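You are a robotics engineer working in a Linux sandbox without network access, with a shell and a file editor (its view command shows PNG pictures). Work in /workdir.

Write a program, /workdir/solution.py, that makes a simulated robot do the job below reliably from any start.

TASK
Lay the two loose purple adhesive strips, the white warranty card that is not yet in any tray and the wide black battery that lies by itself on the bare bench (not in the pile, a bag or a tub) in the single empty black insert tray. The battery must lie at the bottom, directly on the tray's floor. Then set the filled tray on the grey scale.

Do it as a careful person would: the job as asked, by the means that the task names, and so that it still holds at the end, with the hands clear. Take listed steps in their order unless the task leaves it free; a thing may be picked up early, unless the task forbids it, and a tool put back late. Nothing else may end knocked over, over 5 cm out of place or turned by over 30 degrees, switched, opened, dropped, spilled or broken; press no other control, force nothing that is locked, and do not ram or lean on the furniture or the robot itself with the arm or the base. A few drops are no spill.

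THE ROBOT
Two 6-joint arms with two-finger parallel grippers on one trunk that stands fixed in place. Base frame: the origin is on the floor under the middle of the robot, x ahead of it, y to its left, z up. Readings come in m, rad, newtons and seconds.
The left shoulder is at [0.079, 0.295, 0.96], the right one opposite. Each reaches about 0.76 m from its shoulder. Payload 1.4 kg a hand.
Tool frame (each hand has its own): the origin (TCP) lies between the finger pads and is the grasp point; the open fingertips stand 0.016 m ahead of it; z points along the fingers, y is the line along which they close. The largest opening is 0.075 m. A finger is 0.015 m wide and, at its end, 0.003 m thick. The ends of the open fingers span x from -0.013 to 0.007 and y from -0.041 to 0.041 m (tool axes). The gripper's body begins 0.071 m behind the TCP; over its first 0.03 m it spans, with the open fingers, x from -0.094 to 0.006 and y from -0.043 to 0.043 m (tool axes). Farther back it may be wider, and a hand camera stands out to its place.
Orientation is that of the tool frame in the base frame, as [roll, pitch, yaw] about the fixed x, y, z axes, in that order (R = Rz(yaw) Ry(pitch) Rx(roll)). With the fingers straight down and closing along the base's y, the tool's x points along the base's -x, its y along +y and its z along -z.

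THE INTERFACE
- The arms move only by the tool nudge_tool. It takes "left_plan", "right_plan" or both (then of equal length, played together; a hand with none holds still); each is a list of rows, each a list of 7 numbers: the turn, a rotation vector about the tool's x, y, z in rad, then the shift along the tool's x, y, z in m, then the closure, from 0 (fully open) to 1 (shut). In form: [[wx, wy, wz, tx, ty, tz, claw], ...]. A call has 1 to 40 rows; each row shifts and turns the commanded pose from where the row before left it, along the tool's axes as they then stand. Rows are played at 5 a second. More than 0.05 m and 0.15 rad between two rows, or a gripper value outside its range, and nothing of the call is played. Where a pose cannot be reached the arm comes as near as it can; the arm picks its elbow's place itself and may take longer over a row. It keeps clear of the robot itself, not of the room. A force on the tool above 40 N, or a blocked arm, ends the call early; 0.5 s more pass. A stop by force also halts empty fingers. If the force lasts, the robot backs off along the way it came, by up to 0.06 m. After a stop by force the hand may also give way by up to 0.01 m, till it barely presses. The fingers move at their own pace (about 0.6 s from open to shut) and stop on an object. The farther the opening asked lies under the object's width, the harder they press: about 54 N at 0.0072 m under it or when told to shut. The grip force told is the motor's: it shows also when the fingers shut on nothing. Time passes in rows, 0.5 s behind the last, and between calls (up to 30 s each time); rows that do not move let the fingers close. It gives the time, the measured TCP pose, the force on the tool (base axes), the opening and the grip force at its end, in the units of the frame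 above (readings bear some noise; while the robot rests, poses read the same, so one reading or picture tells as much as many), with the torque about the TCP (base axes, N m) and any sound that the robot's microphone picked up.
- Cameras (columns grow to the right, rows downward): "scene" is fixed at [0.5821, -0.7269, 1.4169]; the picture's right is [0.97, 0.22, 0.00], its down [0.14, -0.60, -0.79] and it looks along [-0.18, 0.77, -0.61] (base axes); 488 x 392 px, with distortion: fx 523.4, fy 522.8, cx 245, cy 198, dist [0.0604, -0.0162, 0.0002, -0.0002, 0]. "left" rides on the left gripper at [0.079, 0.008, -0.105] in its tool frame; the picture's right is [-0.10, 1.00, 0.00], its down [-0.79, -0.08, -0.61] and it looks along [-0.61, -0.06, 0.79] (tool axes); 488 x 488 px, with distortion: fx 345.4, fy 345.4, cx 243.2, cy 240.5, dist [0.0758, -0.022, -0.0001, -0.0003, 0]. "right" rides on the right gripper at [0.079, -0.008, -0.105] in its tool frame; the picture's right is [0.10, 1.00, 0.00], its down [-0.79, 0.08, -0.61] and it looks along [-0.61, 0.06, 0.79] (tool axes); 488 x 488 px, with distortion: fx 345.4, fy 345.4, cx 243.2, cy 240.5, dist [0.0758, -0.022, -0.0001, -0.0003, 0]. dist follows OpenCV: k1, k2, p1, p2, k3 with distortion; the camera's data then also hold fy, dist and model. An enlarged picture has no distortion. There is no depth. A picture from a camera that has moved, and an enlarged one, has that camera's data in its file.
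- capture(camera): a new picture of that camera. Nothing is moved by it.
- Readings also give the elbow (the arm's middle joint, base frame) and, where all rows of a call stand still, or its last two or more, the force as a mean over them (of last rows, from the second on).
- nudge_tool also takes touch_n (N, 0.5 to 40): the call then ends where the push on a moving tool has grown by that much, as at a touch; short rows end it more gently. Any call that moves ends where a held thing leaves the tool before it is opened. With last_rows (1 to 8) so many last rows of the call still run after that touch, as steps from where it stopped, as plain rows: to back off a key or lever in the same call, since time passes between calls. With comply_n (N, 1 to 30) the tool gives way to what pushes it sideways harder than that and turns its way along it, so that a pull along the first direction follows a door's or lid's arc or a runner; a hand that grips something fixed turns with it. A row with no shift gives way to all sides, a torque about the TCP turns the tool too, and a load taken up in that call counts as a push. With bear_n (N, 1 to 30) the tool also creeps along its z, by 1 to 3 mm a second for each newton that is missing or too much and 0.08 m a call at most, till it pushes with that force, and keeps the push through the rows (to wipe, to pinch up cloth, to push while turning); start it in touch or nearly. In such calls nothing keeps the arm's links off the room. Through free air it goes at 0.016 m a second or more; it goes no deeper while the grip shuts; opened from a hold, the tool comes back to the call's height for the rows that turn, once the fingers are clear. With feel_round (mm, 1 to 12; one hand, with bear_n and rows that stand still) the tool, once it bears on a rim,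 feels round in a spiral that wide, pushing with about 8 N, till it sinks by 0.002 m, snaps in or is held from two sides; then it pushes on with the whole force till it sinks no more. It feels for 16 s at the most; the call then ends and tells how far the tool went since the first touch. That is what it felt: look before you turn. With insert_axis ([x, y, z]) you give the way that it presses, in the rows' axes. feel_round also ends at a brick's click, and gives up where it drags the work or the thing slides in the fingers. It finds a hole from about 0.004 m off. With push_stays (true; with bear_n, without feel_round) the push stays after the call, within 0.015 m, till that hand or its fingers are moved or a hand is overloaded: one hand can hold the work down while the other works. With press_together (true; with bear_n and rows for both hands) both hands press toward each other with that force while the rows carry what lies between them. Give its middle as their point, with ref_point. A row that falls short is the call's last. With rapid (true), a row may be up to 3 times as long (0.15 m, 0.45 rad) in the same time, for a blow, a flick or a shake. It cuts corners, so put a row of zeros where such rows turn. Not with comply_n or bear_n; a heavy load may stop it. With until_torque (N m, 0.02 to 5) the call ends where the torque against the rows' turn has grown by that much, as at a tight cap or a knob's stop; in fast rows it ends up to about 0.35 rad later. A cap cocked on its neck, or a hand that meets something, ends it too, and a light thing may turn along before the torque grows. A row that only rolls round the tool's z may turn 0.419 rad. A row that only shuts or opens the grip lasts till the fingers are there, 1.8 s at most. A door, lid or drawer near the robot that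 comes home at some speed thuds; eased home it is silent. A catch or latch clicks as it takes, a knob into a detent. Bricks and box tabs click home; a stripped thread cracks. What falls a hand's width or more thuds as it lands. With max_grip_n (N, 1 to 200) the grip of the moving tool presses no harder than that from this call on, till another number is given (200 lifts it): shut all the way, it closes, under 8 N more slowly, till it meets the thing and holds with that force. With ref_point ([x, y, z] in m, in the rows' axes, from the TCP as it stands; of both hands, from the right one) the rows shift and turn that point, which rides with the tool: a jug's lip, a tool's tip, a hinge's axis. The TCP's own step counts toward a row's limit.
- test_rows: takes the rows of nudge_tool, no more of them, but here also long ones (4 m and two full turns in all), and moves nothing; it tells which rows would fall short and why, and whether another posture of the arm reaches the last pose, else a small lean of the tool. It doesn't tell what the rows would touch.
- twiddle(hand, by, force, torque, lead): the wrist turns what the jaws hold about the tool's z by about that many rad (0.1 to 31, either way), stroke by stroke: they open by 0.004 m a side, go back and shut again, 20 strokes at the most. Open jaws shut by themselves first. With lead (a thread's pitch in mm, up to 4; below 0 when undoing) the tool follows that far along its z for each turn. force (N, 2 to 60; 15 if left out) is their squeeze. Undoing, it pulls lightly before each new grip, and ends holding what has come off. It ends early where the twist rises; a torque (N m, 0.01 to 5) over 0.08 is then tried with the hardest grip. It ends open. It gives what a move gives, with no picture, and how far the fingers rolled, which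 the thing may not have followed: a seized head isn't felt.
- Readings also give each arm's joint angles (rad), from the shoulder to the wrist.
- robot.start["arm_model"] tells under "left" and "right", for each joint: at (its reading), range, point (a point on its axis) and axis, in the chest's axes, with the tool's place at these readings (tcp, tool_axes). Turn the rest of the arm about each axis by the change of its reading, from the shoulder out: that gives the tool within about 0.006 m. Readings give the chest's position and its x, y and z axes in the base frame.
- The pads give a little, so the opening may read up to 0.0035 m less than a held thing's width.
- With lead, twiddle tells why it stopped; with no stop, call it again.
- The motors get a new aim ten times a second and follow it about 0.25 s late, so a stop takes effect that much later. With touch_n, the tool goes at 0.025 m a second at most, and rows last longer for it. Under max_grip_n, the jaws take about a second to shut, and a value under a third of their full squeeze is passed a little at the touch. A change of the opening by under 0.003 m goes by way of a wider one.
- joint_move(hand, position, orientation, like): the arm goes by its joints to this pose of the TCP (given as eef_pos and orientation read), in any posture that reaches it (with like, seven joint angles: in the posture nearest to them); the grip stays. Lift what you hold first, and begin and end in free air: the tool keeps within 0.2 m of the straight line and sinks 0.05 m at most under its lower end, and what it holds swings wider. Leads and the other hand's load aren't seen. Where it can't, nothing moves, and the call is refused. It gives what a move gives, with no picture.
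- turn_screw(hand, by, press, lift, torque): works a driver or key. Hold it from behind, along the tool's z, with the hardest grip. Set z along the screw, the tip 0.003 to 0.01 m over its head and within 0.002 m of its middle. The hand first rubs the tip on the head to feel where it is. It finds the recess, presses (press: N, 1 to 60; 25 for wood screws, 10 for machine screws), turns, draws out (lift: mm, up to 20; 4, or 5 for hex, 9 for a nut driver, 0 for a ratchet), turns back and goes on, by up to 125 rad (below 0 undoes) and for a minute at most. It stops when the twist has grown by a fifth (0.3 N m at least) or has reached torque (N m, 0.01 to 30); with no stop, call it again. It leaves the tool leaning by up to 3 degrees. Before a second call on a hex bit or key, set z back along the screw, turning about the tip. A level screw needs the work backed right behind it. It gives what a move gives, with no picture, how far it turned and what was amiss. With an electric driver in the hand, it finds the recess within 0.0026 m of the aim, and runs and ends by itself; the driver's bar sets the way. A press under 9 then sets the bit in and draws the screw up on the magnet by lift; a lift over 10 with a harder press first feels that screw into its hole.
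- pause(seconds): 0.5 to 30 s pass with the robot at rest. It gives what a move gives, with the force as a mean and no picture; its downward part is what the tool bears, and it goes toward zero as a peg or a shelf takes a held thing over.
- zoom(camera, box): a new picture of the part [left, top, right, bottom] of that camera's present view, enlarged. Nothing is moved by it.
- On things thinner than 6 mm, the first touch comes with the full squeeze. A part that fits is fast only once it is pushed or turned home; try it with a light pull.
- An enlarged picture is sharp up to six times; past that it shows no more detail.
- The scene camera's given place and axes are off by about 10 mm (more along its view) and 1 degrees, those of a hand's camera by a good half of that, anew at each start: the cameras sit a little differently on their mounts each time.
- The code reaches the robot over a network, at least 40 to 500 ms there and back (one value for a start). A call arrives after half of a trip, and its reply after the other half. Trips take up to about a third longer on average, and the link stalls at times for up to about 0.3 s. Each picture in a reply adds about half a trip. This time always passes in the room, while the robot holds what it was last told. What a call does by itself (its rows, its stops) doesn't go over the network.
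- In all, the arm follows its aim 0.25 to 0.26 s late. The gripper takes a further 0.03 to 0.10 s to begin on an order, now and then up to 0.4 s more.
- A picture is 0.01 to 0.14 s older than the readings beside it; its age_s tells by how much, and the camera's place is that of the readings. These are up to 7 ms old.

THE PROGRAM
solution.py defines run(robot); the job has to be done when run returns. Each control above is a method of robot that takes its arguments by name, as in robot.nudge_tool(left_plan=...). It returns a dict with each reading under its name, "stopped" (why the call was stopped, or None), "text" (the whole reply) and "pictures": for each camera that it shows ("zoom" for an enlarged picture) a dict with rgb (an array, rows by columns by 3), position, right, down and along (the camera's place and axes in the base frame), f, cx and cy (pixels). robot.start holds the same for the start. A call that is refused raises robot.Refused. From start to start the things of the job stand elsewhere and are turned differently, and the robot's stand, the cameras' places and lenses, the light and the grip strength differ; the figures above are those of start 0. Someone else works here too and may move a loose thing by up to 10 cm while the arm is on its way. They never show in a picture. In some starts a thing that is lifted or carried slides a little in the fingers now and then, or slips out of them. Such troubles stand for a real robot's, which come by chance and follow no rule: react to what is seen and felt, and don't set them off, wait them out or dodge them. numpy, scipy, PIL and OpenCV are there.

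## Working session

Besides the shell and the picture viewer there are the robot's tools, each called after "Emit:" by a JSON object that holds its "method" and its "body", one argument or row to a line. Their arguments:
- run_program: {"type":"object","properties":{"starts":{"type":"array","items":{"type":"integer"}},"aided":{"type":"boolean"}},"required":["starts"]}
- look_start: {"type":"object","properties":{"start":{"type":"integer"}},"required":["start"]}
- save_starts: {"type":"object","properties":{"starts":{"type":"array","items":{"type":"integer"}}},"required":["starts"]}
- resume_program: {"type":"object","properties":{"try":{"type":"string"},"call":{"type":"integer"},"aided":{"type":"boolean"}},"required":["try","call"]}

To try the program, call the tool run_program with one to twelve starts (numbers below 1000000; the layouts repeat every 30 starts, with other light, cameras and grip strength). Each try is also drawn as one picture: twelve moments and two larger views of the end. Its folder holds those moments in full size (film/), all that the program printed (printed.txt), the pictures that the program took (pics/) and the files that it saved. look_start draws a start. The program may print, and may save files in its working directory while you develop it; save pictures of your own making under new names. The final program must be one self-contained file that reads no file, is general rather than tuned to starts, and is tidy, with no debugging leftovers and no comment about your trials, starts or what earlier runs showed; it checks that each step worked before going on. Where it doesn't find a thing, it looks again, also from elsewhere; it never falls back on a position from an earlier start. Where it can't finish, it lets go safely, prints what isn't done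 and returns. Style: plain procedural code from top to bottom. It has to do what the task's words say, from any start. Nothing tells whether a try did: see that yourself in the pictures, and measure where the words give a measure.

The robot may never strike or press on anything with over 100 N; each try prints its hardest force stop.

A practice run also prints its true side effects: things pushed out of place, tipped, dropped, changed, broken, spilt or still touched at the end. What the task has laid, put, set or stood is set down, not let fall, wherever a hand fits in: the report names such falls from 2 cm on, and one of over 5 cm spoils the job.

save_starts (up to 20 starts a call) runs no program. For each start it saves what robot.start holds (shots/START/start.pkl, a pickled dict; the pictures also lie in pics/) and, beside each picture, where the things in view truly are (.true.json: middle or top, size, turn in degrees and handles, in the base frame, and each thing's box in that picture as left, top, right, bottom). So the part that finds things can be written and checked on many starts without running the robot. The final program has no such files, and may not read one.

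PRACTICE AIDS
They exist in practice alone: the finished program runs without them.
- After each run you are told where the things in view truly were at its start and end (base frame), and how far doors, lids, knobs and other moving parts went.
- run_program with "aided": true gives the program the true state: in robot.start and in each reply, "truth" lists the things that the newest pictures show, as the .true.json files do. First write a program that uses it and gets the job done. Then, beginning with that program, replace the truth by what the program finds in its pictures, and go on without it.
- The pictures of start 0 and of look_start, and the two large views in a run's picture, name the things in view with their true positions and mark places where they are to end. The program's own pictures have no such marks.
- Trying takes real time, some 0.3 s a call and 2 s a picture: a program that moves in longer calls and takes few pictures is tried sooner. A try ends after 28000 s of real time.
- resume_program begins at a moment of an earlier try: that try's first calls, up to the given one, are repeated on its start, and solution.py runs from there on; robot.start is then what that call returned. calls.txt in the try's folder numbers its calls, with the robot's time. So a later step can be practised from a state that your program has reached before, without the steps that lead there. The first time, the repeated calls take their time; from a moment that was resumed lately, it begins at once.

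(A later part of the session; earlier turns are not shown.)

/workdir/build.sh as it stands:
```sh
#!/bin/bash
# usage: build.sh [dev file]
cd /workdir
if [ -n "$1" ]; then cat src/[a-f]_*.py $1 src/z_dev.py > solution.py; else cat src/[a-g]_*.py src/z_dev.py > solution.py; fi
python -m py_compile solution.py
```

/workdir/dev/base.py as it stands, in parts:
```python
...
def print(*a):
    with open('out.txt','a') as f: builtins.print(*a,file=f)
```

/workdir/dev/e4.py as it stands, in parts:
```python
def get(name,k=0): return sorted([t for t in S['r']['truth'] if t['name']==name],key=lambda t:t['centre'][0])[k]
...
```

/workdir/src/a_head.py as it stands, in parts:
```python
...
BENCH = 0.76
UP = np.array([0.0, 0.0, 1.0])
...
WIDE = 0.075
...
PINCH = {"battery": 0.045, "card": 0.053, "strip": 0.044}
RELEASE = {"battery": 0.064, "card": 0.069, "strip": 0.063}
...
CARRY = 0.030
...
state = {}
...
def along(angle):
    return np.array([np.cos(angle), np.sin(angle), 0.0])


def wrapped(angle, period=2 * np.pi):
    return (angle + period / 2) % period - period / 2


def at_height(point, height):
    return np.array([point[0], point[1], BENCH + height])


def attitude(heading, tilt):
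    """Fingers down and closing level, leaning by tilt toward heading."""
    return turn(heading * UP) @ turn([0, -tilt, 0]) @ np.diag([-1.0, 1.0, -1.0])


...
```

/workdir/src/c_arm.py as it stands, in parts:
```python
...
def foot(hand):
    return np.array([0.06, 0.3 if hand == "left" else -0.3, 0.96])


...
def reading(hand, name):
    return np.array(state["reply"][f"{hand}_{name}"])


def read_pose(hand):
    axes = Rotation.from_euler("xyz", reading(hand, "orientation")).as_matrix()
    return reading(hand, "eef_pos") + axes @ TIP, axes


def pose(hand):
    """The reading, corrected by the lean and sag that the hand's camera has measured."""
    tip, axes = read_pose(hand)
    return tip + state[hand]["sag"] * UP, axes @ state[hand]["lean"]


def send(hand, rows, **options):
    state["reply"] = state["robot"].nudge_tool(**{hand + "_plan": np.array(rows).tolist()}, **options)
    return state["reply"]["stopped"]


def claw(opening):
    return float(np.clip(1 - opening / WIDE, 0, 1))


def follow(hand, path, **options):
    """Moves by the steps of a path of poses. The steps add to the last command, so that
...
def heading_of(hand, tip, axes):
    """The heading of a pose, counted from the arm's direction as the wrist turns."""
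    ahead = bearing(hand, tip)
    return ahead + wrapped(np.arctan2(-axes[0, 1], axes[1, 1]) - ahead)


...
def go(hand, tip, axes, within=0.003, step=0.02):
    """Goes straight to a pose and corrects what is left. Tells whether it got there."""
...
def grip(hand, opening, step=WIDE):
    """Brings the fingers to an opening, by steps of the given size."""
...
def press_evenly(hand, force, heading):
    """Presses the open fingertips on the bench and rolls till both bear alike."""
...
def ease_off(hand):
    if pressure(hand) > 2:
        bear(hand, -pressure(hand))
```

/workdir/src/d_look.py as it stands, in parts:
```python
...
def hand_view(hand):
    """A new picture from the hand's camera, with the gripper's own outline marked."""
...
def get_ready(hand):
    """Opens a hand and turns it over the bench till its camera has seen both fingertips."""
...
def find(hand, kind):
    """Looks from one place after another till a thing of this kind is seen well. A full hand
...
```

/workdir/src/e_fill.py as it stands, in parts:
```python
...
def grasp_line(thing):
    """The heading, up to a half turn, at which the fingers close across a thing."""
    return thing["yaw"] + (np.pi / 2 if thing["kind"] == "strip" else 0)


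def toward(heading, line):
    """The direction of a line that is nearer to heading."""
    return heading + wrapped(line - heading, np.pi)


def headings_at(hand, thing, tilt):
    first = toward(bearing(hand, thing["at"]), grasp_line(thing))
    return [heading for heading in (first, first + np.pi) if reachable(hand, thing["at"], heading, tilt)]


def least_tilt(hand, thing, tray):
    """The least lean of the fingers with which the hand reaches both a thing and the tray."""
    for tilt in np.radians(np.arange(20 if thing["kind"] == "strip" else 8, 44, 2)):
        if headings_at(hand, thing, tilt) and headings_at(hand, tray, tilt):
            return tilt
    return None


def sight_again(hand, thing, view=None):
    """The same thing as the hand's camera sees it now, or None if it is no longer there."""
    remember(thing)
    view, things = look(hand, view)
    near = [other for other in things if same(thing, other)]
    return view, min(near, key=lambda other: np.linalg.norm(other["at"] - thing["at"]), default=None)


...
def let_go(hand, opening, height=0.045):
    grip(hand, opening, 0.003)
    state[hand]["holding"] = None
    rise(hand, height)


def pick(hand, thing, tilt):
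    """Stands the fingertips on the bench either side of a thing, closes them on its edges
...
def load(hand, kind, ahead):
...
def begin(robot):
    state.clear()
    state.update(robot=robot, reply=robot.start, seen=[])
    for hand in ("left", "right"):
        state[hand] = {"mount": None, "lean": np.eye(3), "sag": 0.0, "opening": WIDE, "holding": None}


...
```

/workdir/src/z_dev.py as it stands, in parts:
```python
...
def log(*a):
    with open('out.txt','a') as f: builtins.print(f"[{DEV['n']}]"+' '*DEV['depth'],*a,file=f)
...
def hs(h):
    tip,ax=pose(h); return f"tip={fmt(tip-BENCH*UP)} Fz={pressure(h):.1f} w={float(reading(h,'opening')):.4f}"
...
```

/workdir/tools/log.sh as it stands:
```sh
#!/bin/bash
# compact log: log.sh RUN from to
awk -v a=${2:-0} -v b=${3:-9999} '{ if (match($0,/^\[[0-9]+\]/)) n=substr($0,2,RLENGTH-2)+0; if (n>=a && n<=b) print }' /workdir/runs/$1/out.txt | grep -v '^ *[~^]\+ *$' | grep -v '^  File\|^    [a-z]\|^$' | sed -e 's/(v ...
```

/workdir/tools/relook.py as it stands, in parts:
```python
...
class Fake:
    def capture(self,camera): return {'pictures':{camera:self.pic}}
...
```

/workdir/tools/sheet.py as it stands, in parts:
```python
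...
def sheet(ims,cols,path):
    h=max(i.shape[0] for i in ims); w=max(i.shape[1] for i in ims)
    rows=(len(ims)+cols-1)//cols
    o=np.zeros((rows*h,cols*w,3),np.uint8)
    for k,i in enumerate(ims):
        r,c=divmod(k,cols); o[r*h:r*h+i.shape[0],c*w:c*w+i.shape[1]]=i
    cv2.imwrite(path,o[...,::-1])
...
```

View /workdir/view/m.png

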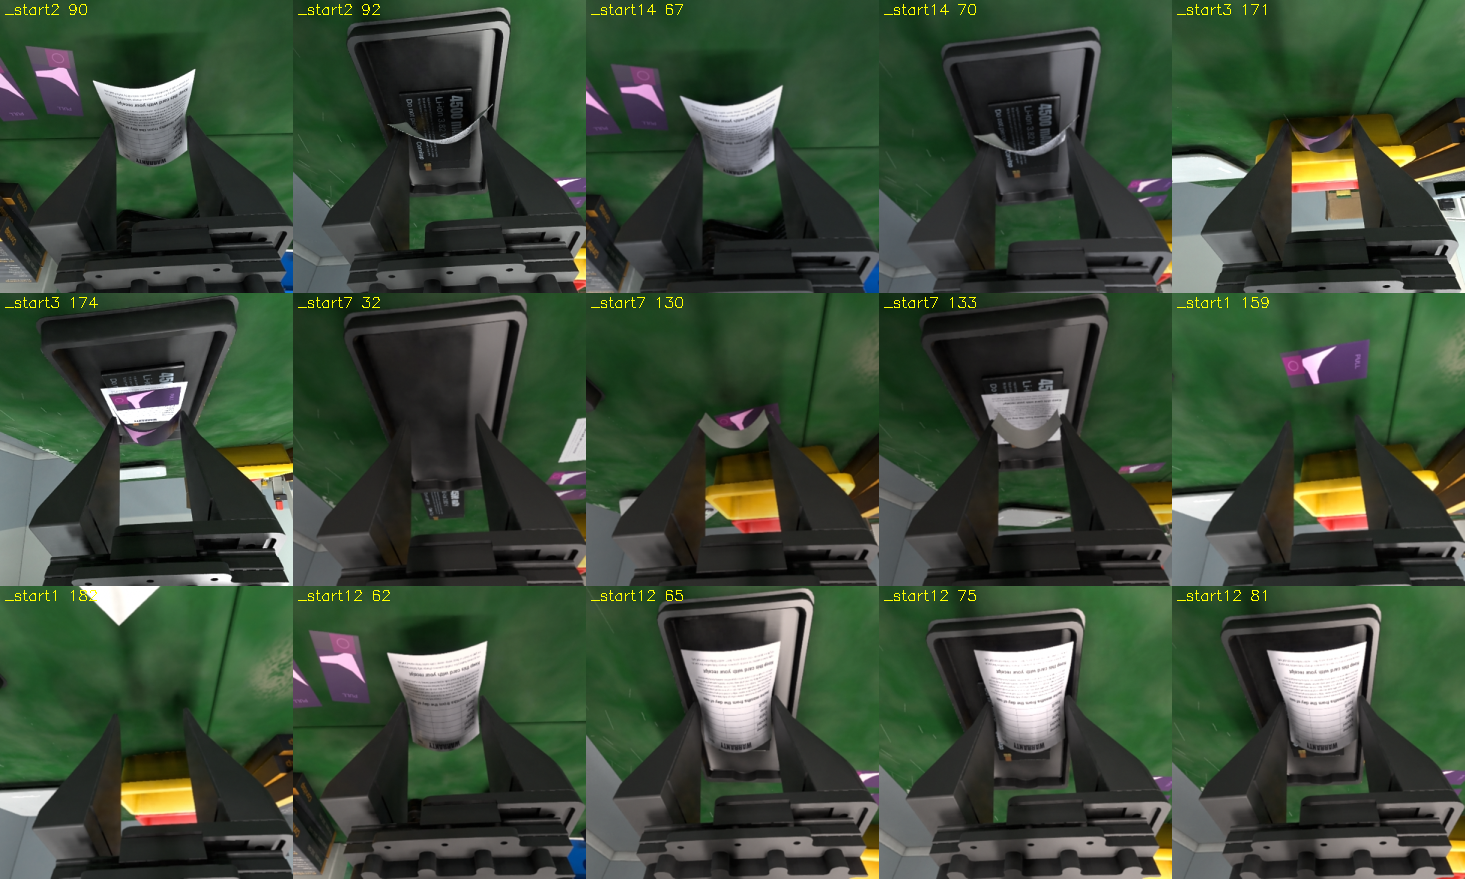

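```bash
cd /workdir && cat > tools/held.py <<'E'
import sys,pickle,numpy as np
from scipy.spatial.transform import Rotation as R
for run in sys.argv[1:]:
    L=pickle.load(open(f'/workdir/runs/{run}/log.pkl','rb')); out=[]
    for l in L:
        k=l['hand'].get('holding')
        if k not in('card','strip'): continue
        s=l['state']; h=l['cam']; A=R.from_euler('xyz',s[h+'_orientation']).as_matrix(); tip=np.array(s[h+'_eef_pos'])+A@[0.003,0,0.016]
        ts=[t for t in l['truth'] if t['name'].endswith(k)]
        if not ts: out.append(f"{l['n']}:?"); continue
        t=max(ts,key=lambda t:t['centre'][2]); c=np.array(t['own_corners']); hd=np.arctan2(-A[0,1],A[1,1]); f=np.array([np.cos(hd),np.sin(hd),0]); y=np.array([-f[1],f[0],0])
        e=[c[1]-c[0],c[2]-c[1],c[2]-c[3],c[3]-c[0]]; i=int(abs(e[0]@y)>abs(e[1]@y)); d=(e[i]+e[i+2])/2; d*=np.sign(d@f)
        out.append(f"{l['n']}{k[0]}:p{np.degrees(np.arctan2(d[2],d@f)):.0f},dz{(c[:,2].mean()-tip[2]-l['hand']['sag'])*1000:.0f}")
    print(run,' '.join(out))
E
python tools/held.py 015_start5 018_start{1,2,3,7,12,14} 014_start{5,7} 013_start{5,7}; grep -n "def pick" -A42 dev/e4.py | head -5; ls dev
```

```text
015_start5 72c:p-2,dz4 75c:p-4,dz4 77c:p-6,dz3 82c:p-4,dz4 107s:p2,dz0 110s:p2,dz1 112s:p2,dz1 116s:p1,dz1 139s:p15,dz5 142s:p16,dz5 144s:p15,dz5 148s:p16,dz6
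018_start1 79c:p3,dz3 81c:p10,dz1 84c:p8,dz1 90c:p8,dz2 118s:p-5,dz-0 121s:p-4,dz2 124s:p-5,dz-0 129s:p-5,dz0 159s:p0,dz-24 182s:p0,dz-23
018_start2 90c:p-4,dz1 92c:p-43,dz1
018_start3 82c:p1,dz2 84c:p2,dz4 87c:p-1,dz9 89c:p6,dz-2 93c:p0,dz9 96c:p6,dz-1 98c:p6,dz2 105c:p6,dz2 130s:p10,dz1 134s:p12,dz3 136s:p10,dz2 141s:p12,dz2 171s:p1,dz1 174s:p2,dz4
018_start7 94c:p-2,dz1 97c:p-8,dz2 100c:p-12,dz8 102c:p-7,dz4 105c:p-8,dz1 109c:p-8,dz1 130s:p-55,dz-2 133s:p-56,dz-1 153s:p5,dz2 156s:p5,dz4 159s:p4,dz3 166s:p6,dz2
018_start12 62c:p4,dz2 65c:p4,dz4 68c:p-2,dz7 70c:p-3,dz-1 72c:p-2,dz-1 75c:p6,dz-2 78c:p0,dz0 81c:p7,dz-3 85c:p2,dz8
018_start14 67c:p-6,dz3 70c:p-39,dz2
014_start5 110c:p-4,dz5 112c:p-2,dz3 115c:p-9,dz2 117c:p-9,dz2 119c:p19,dz3 121c:p-11,dz1 123c:p-11,dz-1 126c:p16,dz2 128c:p-12,dz2 130c:p-11,dz-4 132c:p-13,dz-1 134c:p-11,dz-1 136c:p-6,dz1 138c:p-13,dz5 140c:p-6,dz1 142c:p-14,dz6 144c:p2,dz2 146c:p3,dz9 148c:p-13,dz4 150c:p-13,dz4
014_start7 79c:p0,dz4 82c:p4,dz4 84c:p4,dz3 89c:p5,dz3 115s:p1,dz-0 117s:p1,dz1 121s:p2,dz-0 142s:p1,dz-1 144s:p3,dz0 147s:p-17,dz3 149s:p-18,dz-4 151s:p-20,dz-3 153s:p-20,dz-2 156s:p-19,dz-3 158s:p-21,dz-2 160s:p-15,dz-3 162s:p-13,dz-4 164s:p-8,dz-6
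013_start5 
013_start7 
18:def pick(h,c,head,tilt,force,w,firm=False):
19-    TR=toolR(head,tilt)
20-    swing(h,*reading_for(h,c+[0,0,0.035],TR),claw=0)
21-    true_tool(h,flat(),'low')
22-    goto(h,c+[0,0,0.012],TR); goto(h,c+[0,0,0.003],TR); st(h,'  3',c,TR)
aid.py
base.py
e1.py
e2.py
e3.py
e4.py
vis0.py
x1.py
x2.py
x3.py
```

```bash
cd /workdir && cat > dev/x4.py <<'E'


def sheet_state(h,kind,near):
    v=hand_view(h); tip,A=pose(h)
    ts=[t for t in DEV['last'] if t['name'].endswith(kind)]
    if not ts: return '?'
    t=min(ts,key=lambda t:np.linalg.norm(np.array(t['centre'])-near)); c=np.array(t['own_corners']); f=along(heading_of(h,tip,A)); y=np.array([-f[1],f[0],0])
    e=[c[1]-c[0],c[2]-c[1],c[2]-c[3],c[3]-c[0]]; i=int(abs(e[0]@y)>abs(e[1]@y)); d=(e[i]+e[i+2])/2
    if 'sgn' not in DEV or DEV['sgn'] is None: DEV['sgn']=(i,np.sign(d@f))
    i=DEV['sgn'][0]; d=(e[i]+e[i+2])/2*DEV['sgn'][1]
    return f"#{DEV['n']} p{np.degrees(np.arctan2(d[2],d@f)):.0f} dz{(c[:,2].mean()-tip[2])*1000:.0f} top{(t['top_z']-BENCH)*1000:.0f} sp{np.linalg.norm(e[1-i])*1000:.0f}/{np.linalg.norm(e[3-i])*1000:.0f}"


def run(robot):
    begin(robot)
    h="left"
    get_ready(h)
    for kind,pinches in (("card",(0.040,0.028,0.016,0.053)),("strip",(0.034,0.024,0.014,0.044,0.034,0.024,0.014))):
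        for w in pinches:
            PINCH[kind]=w
            thing=find(h,kind)[1]
            if thing is None: break
            tilt=least_tilt(h,thing,thing)
            DEV['sgn']=None
            pick(h,thing,tilt)
            tip,A=pose(h); hd=heading_of(h,tip,A)
            r=[sheet_state(h,kind,tip)]
            go(h,tip+0.03*UP,A,0.008,0.02)
            go(h,at_height([0.38,0.06],0.06),attitude(-0.78,tilt),0.01,0.02)
            r.append(sheet_state(h,kind,pose(h)[0]))
            go(h,tip+0.03*UP,A,0.008,0.02)
            r.append(sheet_state(h,kind,tip))
            go(h,at_height(tip,0.005),A,0.003,0.008)
            let_go(h,RELEASE[kind])
            r.append(sheet_state(h,kind,tip))
            grip(h,WIDE)
            log('RES',kind,w,round(np.degrees(tilt)),' | '.join(r))
E
./build.sh dev/x4.py
```

```text
(no output)
```

Emit:
{"method": "run_program", "body": {
  "starts": [1,2,14],
  "aided": true
}}

```text
start 1: the program ran to its end; ended at 464 s after 272 calls; force stops 1, the hardest at 40 N; side effects: none; picture: runs/019_start1/film.png
truly, at the start (base frame, m): wide battery middle [0.481, -0.057, 0.762], turned -45.0 degrees; insert top [0.359, 0.079, 0.762], turned -45.0 degrees; adhesive strip middle [0.534, 0.11, 0.76], its own corners [[0.503, 0.104, 0.76], [0.522, 0.08, 0.76], [0.565, 0.116, 0.76], [0.546, 0.139, 0.76]], 100% lying open; adhesive strip middle [0.569, 0.081, 0.76], its own corners [[0.54, 0.07, 0.76], [0.562, 0.05, 0.76], [0.599, 0.093, 0.76], [0.576, 0.112, 0.76]], 100% lying open; warranty card middle [0.488, 0.163, 0.76], its own corners [[0.44, 0.156, 0.76], [0.489, 0.114, 0.76], [0.536, 0.17, 0.76], [0.487, 0.211, 0.76]], 100% lying open; insert tray middle [0.361, 0.078, 0.767],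 turned -45.0 degrees; check scale middle [0.552, -0.223, 0.769], turned 38.0 degrees; phone battery middle [0.566, 0.37, 0.821], turned -173.0 degrees; phone battery middle [0.568, 0.37, 0.816], turned -170.0 degrees; phone battery middle [0.567, 0.366, 0.807], turned -165.0 degrees; phone battery middle [0.569, 0.369, 0.812], turned -169.0 degrees; phone battery middle [0.571, 0.367, 0.803], turned -164.0 degrees; phone battery middle [0.571, 0.363, 0.794], turned -156.0 degrees; phone battery middle [0.571, 0.367, 0.798], turned -163.0 degrees; phone battery middle [0.571, 0.361, 0.789], turned -157.0 degrees; phone battery middle [0.571, 0.359, 0.785], turned -157.0 degrees
truly, at the end (base frame, m): wide battery middle [0.481, -0.057, 0.762], turned -45.0 degrees; insert top [0.359, 0.079, 0.762], turned -45.0 degrees; adhesive strip middle [0.522, 0.11, 0.775], its own corners [[0.521, 0.093, 0.76], [0.522, 0.093, 0.79], [0.537, 0.109, 0.79], [0.538, 0.112, 0.76]], 21% lying open; adhesive strip middle [0.571, 0.081, 0.766], its own corners [[0.544, 0.072, 0.76], [0.567, 0.052, 0.76], [0.599, 0.091, 0.76], [0.576, 0.11, 0.76]], 100% lying open; warranty card middle [0.465, 0.175, 0.77], its own corners [[0.419, 0.17, 0.763], [0.462, 0.13, 0.76], [0.508, 0.186, 0.764], [0.473, 0.218, 0.76]], 92% lying open; insert tray middle [0.361, 0.078, 0.767], turned -45.0 degrees; check scale middle [0.552, -0.223, 0.769], turned 38.0 degrees; check scale tare button middle [0.631, -0.241, 0.779], slid to -0.0 (shut 0.0, open 0.002)
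truly, parts that move: check scale tare button slides from 0 (shut) to 2 (open) mm: -0 at the start, -0 to -0 on the way, -0 at the end

start 2: the program ran to its end; ended at 532 s after 331 calls; force stops 0; side effects: none; picture: runs/019_start2/film.png
truly, at the start (base frame, m): wide battery middle [0.445, -0.021, 0.762], turned -45.0 degrees; insert top [0.324, 0.115, 0.762], turned -45.0 degrees; adhesive strip middle [0.498, 0.145, 0.76], its own corners [[0.467, 0.139, 0.76], [0.486, 0.116, 0.76], [0.53, 0.151, 0.76], [0.511, 0.174, 0.76]], 100% lying open; adhesive strip middle [0.534, 0.117, 0.76], its own corners [[0.504, 0.106, 0.76], [0.527, 0.086, 0.76], [0.564, 0.128, 0.76], [0.541, 0.148, 0.76]], 100% lying open; warranty card middle [0.452, 0.198, 0.76], its own corners [[0.405, 0.191, 0.76], [0.454, 0.15, 0.76], [0.5, 0.205, 0.76], [0.451, 0.246, 0.76]], 100% lying open; insert tray middle [0.325, 0.113, 0.767], turned -45.0 degrees; check scale middle [0.583, -0.254, 0.769], turned -61.0 degrees; check scale tare button middle [0.554, -0.33, 0.779], slid to -0.0 (shut 0.0, open 0.002); phone battery middle [0.531, 0.405, 0.821], turned -173.0 degrees; phone battery middle [0.533, 0.406, 0.816], turned -170.0 degrees; phone battery middle [0.532, 0.401, 0.807], turned -165.0 degrees; phone battery middle [0.533, 0.405, 0.812], turned -169.0 degrees; phone battery middle [0.536, 0.403, 0.803], turned -164.0 degrees; phone battery middle [0.535, 0.398, 0.794], turned -156.0 degrees; phone battery middle [0.536, 0.403, 0.798], turned -163.0 degrees; phone battery middle [0.536, 0.397, 0.789], turned -157.0 degrees
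truly, at the end (base frame, m): wide battery middle [0.445, -0.021, 0.762], turned -45.0 degrees; insert top [0.324, 0.115, 0.762], turned -45.0 degrees; adhesive strip middle [0.499, 0.145, 0.766], its own corners [[0.471, 0.139, 0.76], [0.491, 0.117, 0.76], [0.528, 0.151, 0.76], [0.508, 0.173, 0.76]], 100% lying open; warranty card middle [0.456, 0.199, 0.769], its own corners [[0.41, 0.19, 0.764], [0.456, 0.153, 0.76], [0.498, 0.212, 0.761], [0.46, 0.242, 0.76]], 91% lying open; insert tray middle [0.325, 0.113, 0.767], turned -45.0 degrees; check scale middle [0.583, -0.254, 0.769], turned -61.0 degrees; check scale tare button middle [0.554, -0.33, 0.779], slid to -0.0 (shut 0.0, open 0.002); phone battery middle [0.61, 0.062, 0.765], turned 45.0 degrees; returns tub middle [0.626, 0.046, 0.785], turned -45.0 degrees
truly, parts that move: check scale tare button slides from 0 (shut) to 2 (open) mm: -0 at the start, -0 to -0 on the way, -0 at the end

start 14: the program ran to its end; ended at 556 s after 364 calls; force stops 0; side effects: none; picture: runs/019_start14/film.png
truly, at the start (base frame, m): wide battery middle [0.516, -0.092, 0.762], turned -45.0 degrees; insert top [0.395, 0.044, 0.762], turned -45.0 degrees; adhesive strip middle [0.569, 0.074, 0.76], its own corners [[0.538, 0.068, 0.76], [0.557, 0.045, 0.76], [0.6, 0.08, 0.76], [0.582, 0.104, 0.76]], 100% lying open; adhesive strip middle [0.605, 0.046, 0.76], its own corners [[0.575, 0.035, 0.76], [0.598, 0.015, 0.76], [0.634, 0.058, 0.76], [0.612, 0.077, 0.76]], 100% lying open; warranty card middle [0.523, 0.127, 0.76], its own corners [[0.476, 0.12, 0.76], [0.525, 0.079, 0.76], [0.571, 0.135, 0.76], [0.522, 0.176, 0.76]], 100% lying open; insert tray middle [0.396, 0.043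, 0.767], turned -45.0 degrees; check scale middle [0.687, -0.343, 0.769], turned 121.0 degrees
truly, at the end (base frame, m): wide battery middle [0.516, -0.092, 0.762], turned -45.0 degrees; insert top [0.395, 0.044, 0.762], turned -45.0 degrees; adhesive strip middle [0.574, 0.086, 0.765], its own corners [[0.545, 0.078, 0.76], [0.567, 0.057, 0.76], [0.603, 0.094, 0.76], [0.582, 0.115, 0.76]], 98% lying open; adhesive strip middle [0.605, 0.042, 0.766], its own corners [[0.577, 0.036, 0.76], [0.597, 0.014, 0.76], [0.633, 0.049, 0.76], [0.612, 0.07, 0.76]], 98% lying open; warranty card middle [0.469, 0.137, 0.768], its own corners [[0.424, 0.14, 0.76], [0.457, 0.093, 0.76], [0.513, 0.139, 0.76], [0.485, 0.178, 0.76]], 92% lying open; insert tray middle [0.396, 0.043, 0.767], turned -45.0 degrees; check scale middle [0.687, -0.343, 0.769], turned 121.0 degrees; phone battery middle [0.68, -0.008, 0.765], turned 45.0 degrees; returns tub middle [0.697, -0.024, 0.785], turned -45.0 degrees; phone battery middle [0.713, -0.041, 0.765], turned 46.0 degrees; packed carton middle [0.832, 0.121, 0.811], turned -55.0 degrees; packed carton middle [0.834, 0.116, 0.791], turned -50.0 degrees; phone battery middle [0.606, 0.322, 0.776], turned -151.0 degrees; phone battery middle [0.607, 0.324, 0.785], turned -157.0 degrees; phone battery middle [0.606, 0.323, 0.771], turned -150.0 degrees; phone battery middle [0.606, 0.324, 0.78], turned -154.0 degrees
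```

```bash
cd /workdir && for s in 1 2 14; do echo == $s; grep "RES\|STOPPED\|Error" runs/019_start$s/out.txt | sed 's/stopped in row/row/; s/(left hand): the held thing left the tool; the commanded pose is now the measured one/left/' | cut -c1-200; done
```

```text
== 1
[27]  STOPPED row 7 left
[44] RES card 0.04 8 #32 p-1 dz1 top50 sp50/43 | #35 p-1 dz-1 top83 sp50/43 | #37 p-5 dz1 top85 sp50/44 | #43 p0 dz-47 top1 sp64/64
[82] RES card 0.028 8 #69 p-1 dz5 top61 sp41/29 | #72 p3 dz3 top93 sp40/29 | #75 p0 dz6 top94 sp40/30 | #81 p0 dz-47 top10 sp63/60
[122] RES card 0.016 8 #110 p6 dz3 top63 sp35/19 | #113 p9 dz1 top99 sp37/18 | #116 p9 dz3 top97 sp35/18 | #121 p0 dz-44 top22 sp59/48
[183] RES strip 0.034 20 #170 p5 dz-0 top50 sp32/33 | #173 p4 dz-1 top85 sp33/33 | #176 p5 dz-0 top81 sp33/33 | #182 p0 dz-46 top5 sp55/55
[191]  STOPPED row 4 (left hand): the force on the tool passed its limit at 40 N (the readings are from after the 
[219] RES strip 0.024 24 #207 p-3 dz6 top57 sp27/28 | #210 p-3 dz6 top94 sp23/23 | #212 p-3 dz5 top90 sp24/23 | #218 p0 dz-50 top12 sp50/50
[255] RES strip 0.014 20 #242 p83 dz-6 top43 sp11/17 | #245 p85 dz-6 top74 sp11/17 | #248 p85 dz-5 top73 sp11/17 | #254 p88 dz-32 top30 sp22/25
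== 2
[21]  STOPPED row 7 left
[39] RES card 0.04 8 #26 p-2 dz1 top51 sp49/43 | #30 p-4 dz-0 top83 sp49/44 | #32 p-7 dz1 top82 sp49/44 | #38 p0 dz-45 top1 sp65/64
[65]  STOPPED row 9 left
[83] RES card 0.028 8 #70 p5 dz2 top64 sp40/29 | #74 p8 dz1 top95 sp40/29 | #76 p8 dz2 top92 sp41/28 | #82 p0 dz-49 top10 sp63/61
[126] RES card 0.016 8 #113 p2 dz-1 top60 sp33/17 | #117 p1 dz-2 top88 sp34/17 | #119 p2 dz-0 top94 sp33/17 | #125 p-1 dz-45 top21 sp59/48
[179] RES strip 0.034 20 #164 p-14 dz3 top53 sp33/34 | #167 p-14 dz4 top93 sp33/35 | #170 p-15 dz4 top85 sp33/33 | #178 p0 dz-49 top4 sp55/55
[194]  STOPPED row 10 left
[214] RES strip 0.024 20 #199 p3 dz-0 top54 sp24/24 | #202 p3 dz-1 top86 sp24/24 | #205 p3 dz0 top85 sp24/24 | #213 p0 dz-48 top13 sp50/50
[236] RES strip 0.014 20 #222 p0 dz-13 top4 sp55/55 | #226 p0 dz-63 top13 sp50/50 | #229 p0 dz-43 top4 sp55/55 | #235 p0 dz-44 top4 sp55/55
[256]  STOPPED row 5 left
[274] RES strip 0.044 20 #261 p42 dz-1 top51 sp43/44 | #264 p42 dz-1 top87 sp42/46 | #267 p43 dz-0 top82 sp42/45 | #273 p0 dz-45 top4 sp55/55
[292]  STOPPED row 8 left
[310] RES strip 0.034 20 #297 p0 dz-30 top13 sp50/50 | #300 p0 dz-62 top13 sp50/50 | #303 p0 dz-61 top13 sp50/50 | #309 p0 dz-45 top13 sp50/50
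== 14
[36]  STOPPED row 5 left
[54] RES card 0.04 8 #41 p-17 dz10 top70 sp49/42 | #44 p-14 dz10 top101 sp50/42 | #47 p-14 dz11 top98 sp49/41 | #53 p0 dz-47 top1 sp64/64
[76]  STOPPED row 9 left
[95] RES card 0.028 8 #80 p1 dz2 top54 sp41/29 | #83 p3 dz2 top93 sp41/30 | #86 p2 dz2 top85 sp42/29 | #94 p0 dz-38 top10 sp64/60
[118]  STOPPED row 5 left
[136] RES card 0.016 8 #123 p2 dz-1 top57 sp32/16 | #126 p3 dz-1 top93 sp32/16 | #129 p2 dz-1 top88 sp31/16 | #135 p0 dz-45 top21 sp57/49
[176]  STOPPED row 8 left
[194] RES strip 0.034 24 #181 p2 dz1 top56 sp34/34 | #184 p2 dz2 top86 sp35/34 | #187 p2 dz2 top87 sp34/33 | #193 p0 dz-48 top11 sp52/52
[228] RES strip 0.024 34 #215 p0 dz0 top54 sp24/23 | #218 p1 dz2 top91 sp24/22 | #221 p0 dz0 top81 sp24/23 | #227 p0 dz-49 top13 sp50/49
[261] RES strip 0.014 28 #247 p0 dz-38 top11 sp52/52 | #251 p0 dz-62 top11 sp52/52 | #254 p0 dz-67 top11 sp52/52 | #260 p0 dz-46 top11 sp52/52
[287] RES strip 0.044 30 #269 p0 dz-31 top11 sp52/52 | #273 p0 dz-62 top11 sp52/52 | #276 p0 dz-58 top11 sp52/52 | #286 p0 dz-44 top10 sp52/52
[313] RES strip 0.034 28 #295 p0 dz-34 top10 sp52/52 | #299 p0 dz-61 top10 sp52/52 | #301 p0 dz-61 top10 sp52/52 | #312 p0 dz-49 top13 sp50/49
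[339] RES strip 0.024 30 #321 p0 dz-35 top10 sp52/52 | #325 p0 dz-60 top10 sp52/52 | #328 p0 dz-62 top10 sp52/52 | #338 p0 dz-47 top10 sp52/52
[364] RES strip 0.014 30 #346 p0 dz-36 top10 sp52/52 | #350 p0 dz-64 top10 sp52/52 | #353 p0 dz-63 top10 sp52/52 | #363 p0 dz-41 top11 sp52/52
```

```bash
cd /workdir && tools/log.sh 019_start1 183 200 | grep -v TRUTH; sed -n '188,192p' runs/019_start1/calls.txt | cut -c1-250; sed -n '152,160p;176,183p' runs/018_start1/calls.txt | cut -c1-200; cat > dev/x5.py <<'E'


def run(robot):
    begin(robot)
    h="left"
    def snap(msg):
        robot.capture(camera=h); tip,A=read_pose(h)
        t=min([t for t in DEV['last'] if t['name'].endswith('strip')],key=lambda t:np.linalg.norm(np.array(t['centre'])-tip))
        f=along(heading_of(h,tip,A)); B=np.array([f,[-f[1],f[0],0],UP]).T
        log(msg,hs(h),reading(h,'moment')*100,((np.array(t['own_corners'])-at_height(tip,0))@B*1000).round().astype(int).tolist(),t['top_z'])
    snap('start')
    for w in (0.064,0.058,0.055,0.0515,0.048,0.044):
        state[h]['opening']=w
        send(h,[[0]*6+[claw(w)]]*2); snap(f'{w}')
    ease_off(h); snap('eased')
    for k in range(4):
        tip,A=pose(h); follow(h,[(tip,A),(tip+0.005*UP,A)]); snap('up')
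E
./build.sh dev/x5.py
```

```text
[183] RES strip .034 20 #170 p5 dz-0 top50 sp32/33 | #173 p4 dz-1 top85 sp33/33 | #176 p5 dz-0 top81 sp33/33 | #182 p0 dz-46 top5 sp55/55
[183] > find (left strip)
[185] < look (<strip .578,.078 y50 s1.03 m1.00 v1.0> <battery .488,-.062 y134 s0.99 m0.99 v1.0> <strip .540,.105 y40 s0.96 m0.91 v1.0> <tray .367,.075 y135 s0.90 m0.88 v0.3>)) lean=[ 0.8 -4.4 0.2] sag
[185] < find = <strip .578,.078 y50 s1.03 m1.00 v1.0>) 
[185] < least_tilt .419 
[185] > pick (left <strip .578,.078 y50 s1.03 m1.00 v1.0> .419)
[190] < look (<strip .576,.080 y49 s1.05 m0.98 v1.0> <strip .539,.106 y39 s0.99 m0.76 v0.7>)) lean=[-0.5 -2.2 0.8] sag=3.4 h=35
[191] STOPPED stopped in row 4 (left hand): the force on the tool passed its limit at 40 N (the readings are from after the 
[192] < look (<strip .574,.081 y49 s1.02 m0.89 v1.0>)) lean=[-0.4 -2.9 0.8] sag=2.5 h=10
188 317.6 s nudge_tool
189 318.8 s nudge_tool
190 318.9 s capture
191 321.0 s nudge_tool
192 321.1 s capture
152 226.7 s nudge_tool
153 228.3 s nudge_tool
154 229.9 s nudge_tool
155 231.9 s nudge_tool
156 233.7 s nudge_tool
157 236.2 s nudge_tool
158 237.6 s nudge_tool
159 237.7 s capture
160 241.2 s nudge_tool
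176 264.2 s nudge_tool
177 265.8 s nudge_tool
178 268.3 s nudge_tool
179 269.9 s nudge_tool
180 271.5 s nudge_tool
181 273.1 s nudge_tool
182 273.3 s capture
183 276.4 s nudge_tool
```

Emit:
{"method": "resume_program", "body": {
  "try": "018_start1",
  "call": 177,
  "aided": true
}}

```text
start 1: the program ran to its end; ended at 282 s after 23 calls; force stops 0; side effects: strip is still touched; picture: runs/020_start1/film.png
truly, at the start (base frame, m): wide battery middle [0.481, -0.057, 0.762], turned -45.0 degrees; insert top [0.359, 0.079, 0.762], turned -45.0 degrees; adhesive strip middle [0.534, 0.11, 0.76], its own corners [[0.503, 0.104, 0.76], [0.522, 0.08, 0.76], [0.565, 0.116, 0.76], [0.546, 0.139, 0.76]], 100% lying open; adhesive strip middle [0.569, 0.081, 0.76], its own corners [[0.54, 0.07, 0.76], [0.562, 0.05, 0.76], [0.599, 0.093, 0.76], [0.576, 0.112, 0.76]], 100% lying open; warranty card middle [0.488, 0.163, 0.76], its own corners [[0.44, 0.156, 0.76], [0.489, 0.114, 0.76], [0.536, 0.17, 0.76], [0.487, 0.211, 0.76]], 100% lying open; insert tray middle [0.361, 0.078, 0.767], turned -45.0 degrees; check scale middle [0.552, -0.223, 0.769], turned 38.0 degrees; phone battery middle [0.566, 0.37, 0.821], turned -173.0 degrees; phone battery middle [0.568, 0.37, 0.816], turned -170.0 degrees; phone battery middle [0.567, 0.366, 0.807], turned -165.0 degrees; phone battery middle [0.569, 0.369, 0.812], turned -169.0 degrees; phone battery middle [0.571, 0.367, 0.803], turned -164.0 degrees; phone battery middle [0.571, 0.363, 0.794], turned -156.0 degrees; phone battery middle [0.571, 0.367, 0.798], turned -163.0 degrees; phone battery middle [0.571, 0.361, 0.789], turned -157.0 degrees; phone battery middle [0.571, 0.359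, 0.785], turned -157.0 degrees
truly, at the end (base frame, m): wide battery middle [0.346, 0.093, 0.764], turned -46.0 degrees; insert top [0.347, 0.092, 0.762], turned -46.0 degrees; adhesive strip middle [0.524, 0.125, 0.78], its own corners [[0.499, 0.121, 0.769], [0.519, 0.099, 0.77], [0.55, 0.13, 0.771], [0.53, 0.152, 0.774]], 89% lying open; adhesive strip middle [0.337, 0.101, 0.767], its own corners [[0.307, 0.092, 0.767], [0.329, 0.071, 0.767], [0.368, 0.111, 0.767], [0.346, 0.132, 0.767]], 100% lying open; warranty card middle [0.346, 0.091, 0.766], its own corners [[0.342, 0.139, 0.766], [0.298, 0.093, 0.766], [0.349, 0.043, 0.766], [0.394, 0.089, 0.767]], 100% lying open; insert tray middle [0.348, 0.091, 0.767], turned -46.0 degrees; check scale middle [0.552, -0.223, 0.769], turned 38.0 degrees; phone battery middle [0.645, 0.027, 0.765], turned 45.0 degrees; returns tub middle [0.661, 0.011, 0.785], turned -45.0 degrees; phone battery middle [0.677, -0.006, 0.765], turned 46.0 degrees; phone battery middle [0.571, 0.357, 0.776], turned -151.0 degrees; phone battery middle [0.571, 0.358, 0.771], turned -150.0 degrees; phone battery middle [0.571, 0.359, 0.785], turned -157.0 degrees; phone battery middle [0.571, 0.359, 0.78], turned -154.0 degrees; phone battery middle [0.571, 0.361, 0.789], turned -157.0 degrees; phone battery middle [0.571, 0.363, 0.794], turned -156.0 degrees
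truly, parts that move: check scale tare button slides from 0 (shut) to 2 (open) mm: -0 at the start, -0 to -0 on the way, -0 at the end
```

```bash
cd /workdir && cut -c1-220 runs/020_start1/out.txt | head -16; python - <<'E'
import pickle,cv2,sys,numpy as np
sys.path.insert(0,'/workdir/tools'); from sheet import sheet
L=pickle.load(open('/workdir/runs/020_start1/log.pkl','rb'))
ims=[cv2.resize(cv2.imdecode(l['pic']['rgb'],1)[150:310,130:360],None,fx=1.6,fy=1.6) for l in L]
L=pickle.load(open('/workdir/runs/019_start1/log.pkl','rb'))
ims=ims[:1]+ims[2:]+[cv2.resize(cv2.imdecode(l['pic']['rgb'],1)[130:470],(368,256)) for l in L if l['n']==192]
sheet(ims,4,'/workdir/view/m.png')
E
```

```text
[1] start tip=[0.531,0.123,-0.003] Fz=8.4 w=0.0748 [ 6.  4. -1.] [[-17, -29, 0], [13, -29, 0], [13, 27, 0], [-17, 27, 0]] 0.76
[3] 0.064 tip=[0.531,0.123,-0.003] Fz=8.5 w=0.0640 [ 3. -5. -3.] [[-17, -29, 0], [13, -29, 0], [13, 27, 0], [-17, 27, 0]] 0.76
[5] 0.058 tip=[0.531,0.123,-0.003] Fz=9.6 w=0.0592 [ 1. -7. -5.] [[-18, -29, 0], [12, -29, 0], [13, 27, 0], [-17, 27, 0]] 0.76
[6] STOPPED stopped in row 2 (left hand): the held thing left the tool; the commanded pose is now the measured one
[7] 0.055 tip=[0.533,0.123,-0.001] Fz=0.3 w=0.0580 [-3. -5. -1.] [[-18, -31, 0], [12, -29, 0], [10, 27, 0], [-20, 25, 0]] 0.76
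[9] 0.0515 tip=[0.532,0.123,-0.001] Fz=-0.1 w=0.0497 [ 4.  5. -2.] [[-16, -25, 0], [13, -24, 2], [11, 24, 0], [-19, 24, 3]] 0.773
[11] 0.048 tip=[0.531,0.123,-0.001] Fz=0.8 w=0.0477 [3. 2. 4.] [[-17, -25, 0], [14, -24, 2], [11, 22, 2], [-19, 23, 5]] 0.776
[13] 0.044 tip=[0.532,0.123,-0.001] Fz=-0.5 w=0.0420 [ 4.  4. -4.] [[-16, -21, 0], [13, -21, 2], [11, 20, 3], [-20, 21, 5]] 0.779
[14] eased tip=[0.532,0.123,-0.001] Fz=-0.5 w=0.0420 [ 4.  4. -4.] [[-17, -24, 0], [13, -24, 2], [11, 22, 3], [-20, 22, 5]] 0.777
[16] up tip=[0.531,0.123,-0.001] Fz=-1.0 w=0.0439 [-1. -4.  0.] [[-16, -22, 0], [14, -22, 2], [11, 20, 3], [-19, 21, 5]] 0.778
[18] up tip=[0.528,0.124,-0.001] Fz=-1.6 w=0.0439 [ 0. -2.  1.] [[-17, -22, 1], [13, -22, 2], [10, 21, 3], [-19, 21, 6]] 0.779
[20] up tip=[0.527,0.125,0.002] Fz=-2.2 w=0.0439 [ 0. -3. -3.] [[-16, -23, 3], [14, -23, 5], [11, 20, 5], [-19, 21, 8]] 0.781
[22] up tip=[0.527,0.125,0.008] Fz=-2.0 w=0.0439 [ 0. -2.  3.] [[-16, -23, 9], [13, -23, 10], [11, 20, 11], [-18, 20, 14]] 0.787
[22] END cpu 0 batt[0.346, 0.093, 0.764] y-46 t0 stri[0.524, 0.125, 0.78] top0.787 stri[0.337, 0.101, 0.767] top0.767 card[0.346, 0.091, 0.766] top0.767 tray[0.348, 0.091, 0.767] y-46 t0
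```

View /workdir/view/m.png

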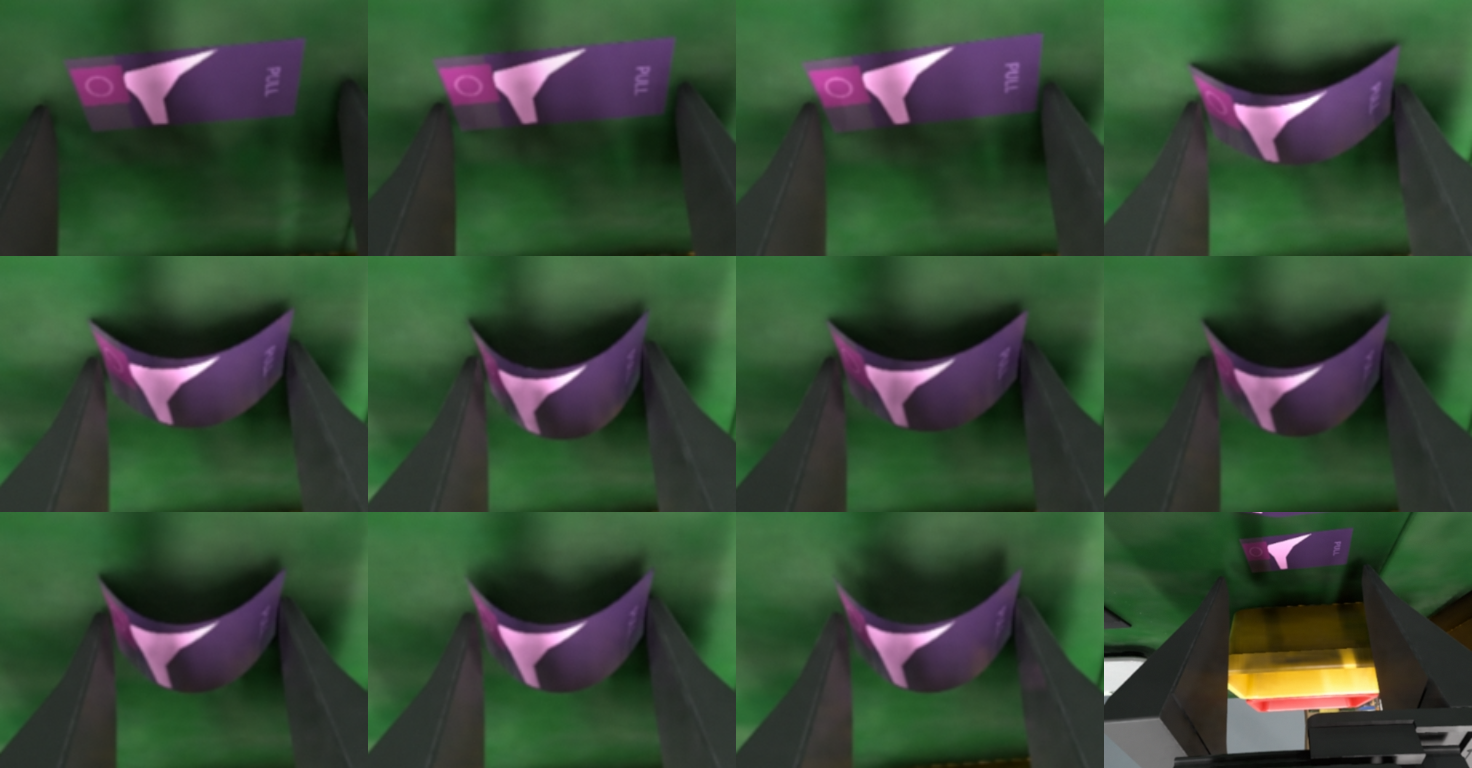

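```bash
cd /workdir && python - <<'E'
import pickle,numpy as np
L=pickle.load(open('/workdir/runs/019_start1/log.pkl','rb'))
for l in L:
    if l['n'] in(190,192) or 192<l['n']<200: print(l['n'],{k[5:]:v for k,v in l['state'].items() if k.startswith('left')})
E
sed -i 's/    for w in (0.064,0.058,0.055,0.0515,0.048,0.044):/    state[h]["opening"]=0.044\n    for w in ():/' dev/x5.py; ./build.sh dev/x5.py; head -c 1500 runs/019_start1/printed.txt; ls runs/019_start1 runs/019_start1/film
```

```text
190 {'eef_pos': [0.577, 0.0798, 0.8073], 'orientation': [3.131, 0.34, 2.44], 'contact_force': [-6.8, 2.1, 0.7], 'mean force': [-2.38, 1.03, 0.56], 'moment': [-0.01, -0.04, 0.05], 'opening': 0.0749, 'grasp_force': 0.0, 'joint angles': [0.398, 1.265, 0.0, 0.508, 1.038, 1.48, -0.286], 'elbow': [0.3084, 0.1949, 1.0407], "joints allow a turn about the tool's z of": [1.745, -2.443]}
192 {'eef_pos': [0.5715, 0.0788, 0.7835], 'orientation': [-3.133, 0.358, 2.43], 'contact_force': [-0.5, -1.0, -0.8], 'mean force': [15.62, -6.06, -7.75], 'moment': [0.09, 0.0, 0.0], 'opening': 0.0749, 'grasp_force': 0.0, 'joint angles': [0.396, 1.206, 0.0, 0.724, 0.873, 1.452, -0.297], 'elbow': [0.304, 0.1975, 1.0514], "joints allow a turn about the tool's z of": [1.745, -2.443]}
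runs/019_start1:
calls.txt
film
film.png
log.pkl
out.txt
pics
printed.txt
solution.py

runs/019_start1/film:
00_0s.png
01_23s.png
02_48s.png
03_76s.png
04_102s.png
05_131s.png
06_165s.png
07_207s.png
08_258s.png
09_321s.png
10_398s.png
11_464s.png
```

Emit:
{"method": "resume_program", "body": {
  "try": "018_start1",
  "call": 178,
  "aided": true
}}

```text
start 1: the program ran to its end; ended at 276 s after 12 calls; force stops 0; side effects: none; picture: runs/021_start1/film.png
truly, at the start (base frame, m): wide battery middle [0.481, -0.057, 0.762], turned -45.0 degrees; insert top [0.359, 0.079, 0.762], turned -45.0 degrees; adhesive strip middle [0.534, 0.11, 0.76], its own corners [[0.503, 0.104, 0.76], [0.522, 0.08, 0.76], [0.565, 0.116, 0.76], [0.546, 0.139, 0.76]], 100% lying open; adhesive strip middle [0.569, 0.081, 0.76], its own corners [[0.54, 0.07, 0.76], [0.562, 0.05, 0.76], [0.599, 0.093, 0.76], [0.576, 0.112, 0.76]], 100% lying open; warranty card middle [0.488, 0.163, 0.76], its own corners [[0.44, 0.156, 0.76], [0.489, 0.114, 0.76], [0.536, 0.17, 0.76], [0.487, 0.211, 0.76]], 100% lying open; insert tray middle [0.361, 0.078, 0.767], turned -45.0 degrees; check scale middle [0.552, -0.223, 0.769], turned 38.0 degrees; phone battery middle [0.566, 0.37, 0.821], turned -173.0 degrees; phone battery middle [0.568, 0.37, 0.816], turned -170.0 degrees; phone battery middle [0.567, 0.366, 0.807], turned -165.0 degrees; phone battery middle [0.569, 0.369, 0.812], turned -169.0 degrees; phone battery middle [0.571, 0.367, 0.803], turned -164.0 degrees; phone battery middle [0.571, 0.363, 0.794], turned -156.0 degrees; phone battery middle [0.571, 0.367, 0.798], turned -163.0 degrees; phone battery middle [0.571, 0.361, 0.789], turned -157.0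 degrees; phone battery middle [0.571, 0.359, 0.785], turned -157.0 degrees
truly, at the end (base frame, m): wide battery middle [0.346, 0.093, 0.764], turned -46.0 degrees; insert top [0.347, 0.092, 0.762], turned -46.0 degrees; adhesive strip middle [0.464, 0.167, 0.76], its own corners [[0.495, 0.176, 0.76], [0.489, 0.147, 0.76], [0.434, 0.159, 0.76], [0.44, 0.188, 0.76]], 100% lying open; adhesive strip middle [0.337, 0.101, 0.767], its own corners [[0.307, 0.092, 0.767], [0.329, 0.071, 0.767], [0.368, 0.111, 0.767], [0.346, 0.132, 0.767]], 100% lying open; warranty card middle [0.346, 0.091, 0.766], its own corners [[0.342, 0.139, 0.766], [0.298, 0.093, 0.766], [0.349, 0.043, 0.766], [0.394, 0.089, 0.767]], 100% lying open; insert tray middle [0.348, 0.091, 0.767], turned -46.0 degrees; check scale middle [0.552, -0.223, 0.769], turned 38.0 degrees; phone battery middle [0.645, 0.027, 0.765], turned 45.0 degrees; returns tub middle [0.661, 0.011, 0.785], turned -45.0 degrees; phone battery middle [0.677, -0.006, 0.765], turned 46.0 degrees; phone battery middle [0.571, 0.357, 0.776], turned -151.0 degrees; phone battery middle [0.571, 0.358, 0.771], turned -150.0 degrees; phone battery middle [0.571, 0.359, 0.785], turned -157.0 degrees; phone battery middle [0.571, 0.359, 0.78], turned -154.0 degrees; phone battery middle [0.571, 0.361, 0.789], turned -157.0 degrees; phone battery middle [0.571, 0.363, 0.794], turned -156.0 degrees
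```

```bash
cd /workdir && python - <<'E'
s=open('dev/x4.py').read()
s=s[:s.index('def run(robot)')]+'''def pick2(hand, thing, tilt, force, step, pinch):
    kind = thing["kind"]
    heading = headings_at(hand, thing, tilt)[0]
    grip(hand, WIDE)
    height = 0.036
    for _ in range(5):
        go(hand, at_height(thing["at"], height), attitude(heading, tilt), height / 5)
        seen = sight_again(hand, thing)[1]
        if seen is None:
            return None
        shift = np.linalg.norm(seen["at"] - thing["at"]) + 0.05 * abs(wrapped(grasp_line(seen) - heading, np.pi))
        thing, heading = seen, toward(heading, grasp_line(seen))
        if height < 0.02 and shift < 0.006:
            break
        if shift < 0.015:
            height = 0.014
    grip(hand,0.068)
    go(hand, at_height(thing["at"], 0.003), attitude(heading, tilt), 0.003, 0.008)
    press_evenly(hand, force, heading)
    grip(hand, pinch, step)
    ease_off(hand)
    go(hand, at_height(thing["at"], CARRY), attitude(heading, tilt), 0.008, 0.01)
    return thing


def run(robot):
    begin(robot)
    h="left"
    get_ready(h)
    kind='strip'; thing=None
    for rep in range(3):
        for tilt0,force,step in ((20,9,0.006),(20,9,0.0015),(20,5,0.0015),(10,9,0.0015),(30,9,0.0015)):
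            if thing is None:
                find(h,kind)
                thing=min([t for t in state['seen'] if t['kind']==kind],key=lambda t:np.linalg.norm(t['at']-foot(h)))
            tilt=[t for t in np.radians(np.arange(tilt0,50,2)) if headings_at(h,thing,t)][0]
            DEV['sgn']=None; n0=DEV['n']
            thing=pick2(h,thing,tilt,force,step,0.042)
            if thing is None: continue
            tip,A=pose(h)
            r=[sheet_state(h,kind,tip)]
            go(h,at_height(tip,0.005),A,0.004,0.008)
            let_go(h,RELEASE[kind],0.036)
            r.append(sheet_state(h,kind,tip))
            log('RES',round(np.degrees(tilt)),force,step,' | '.join(r))
'''
open('dev/x6.py','w').write(s)
E
./build.sh dev/x6.py
```

```text
(no output)
```

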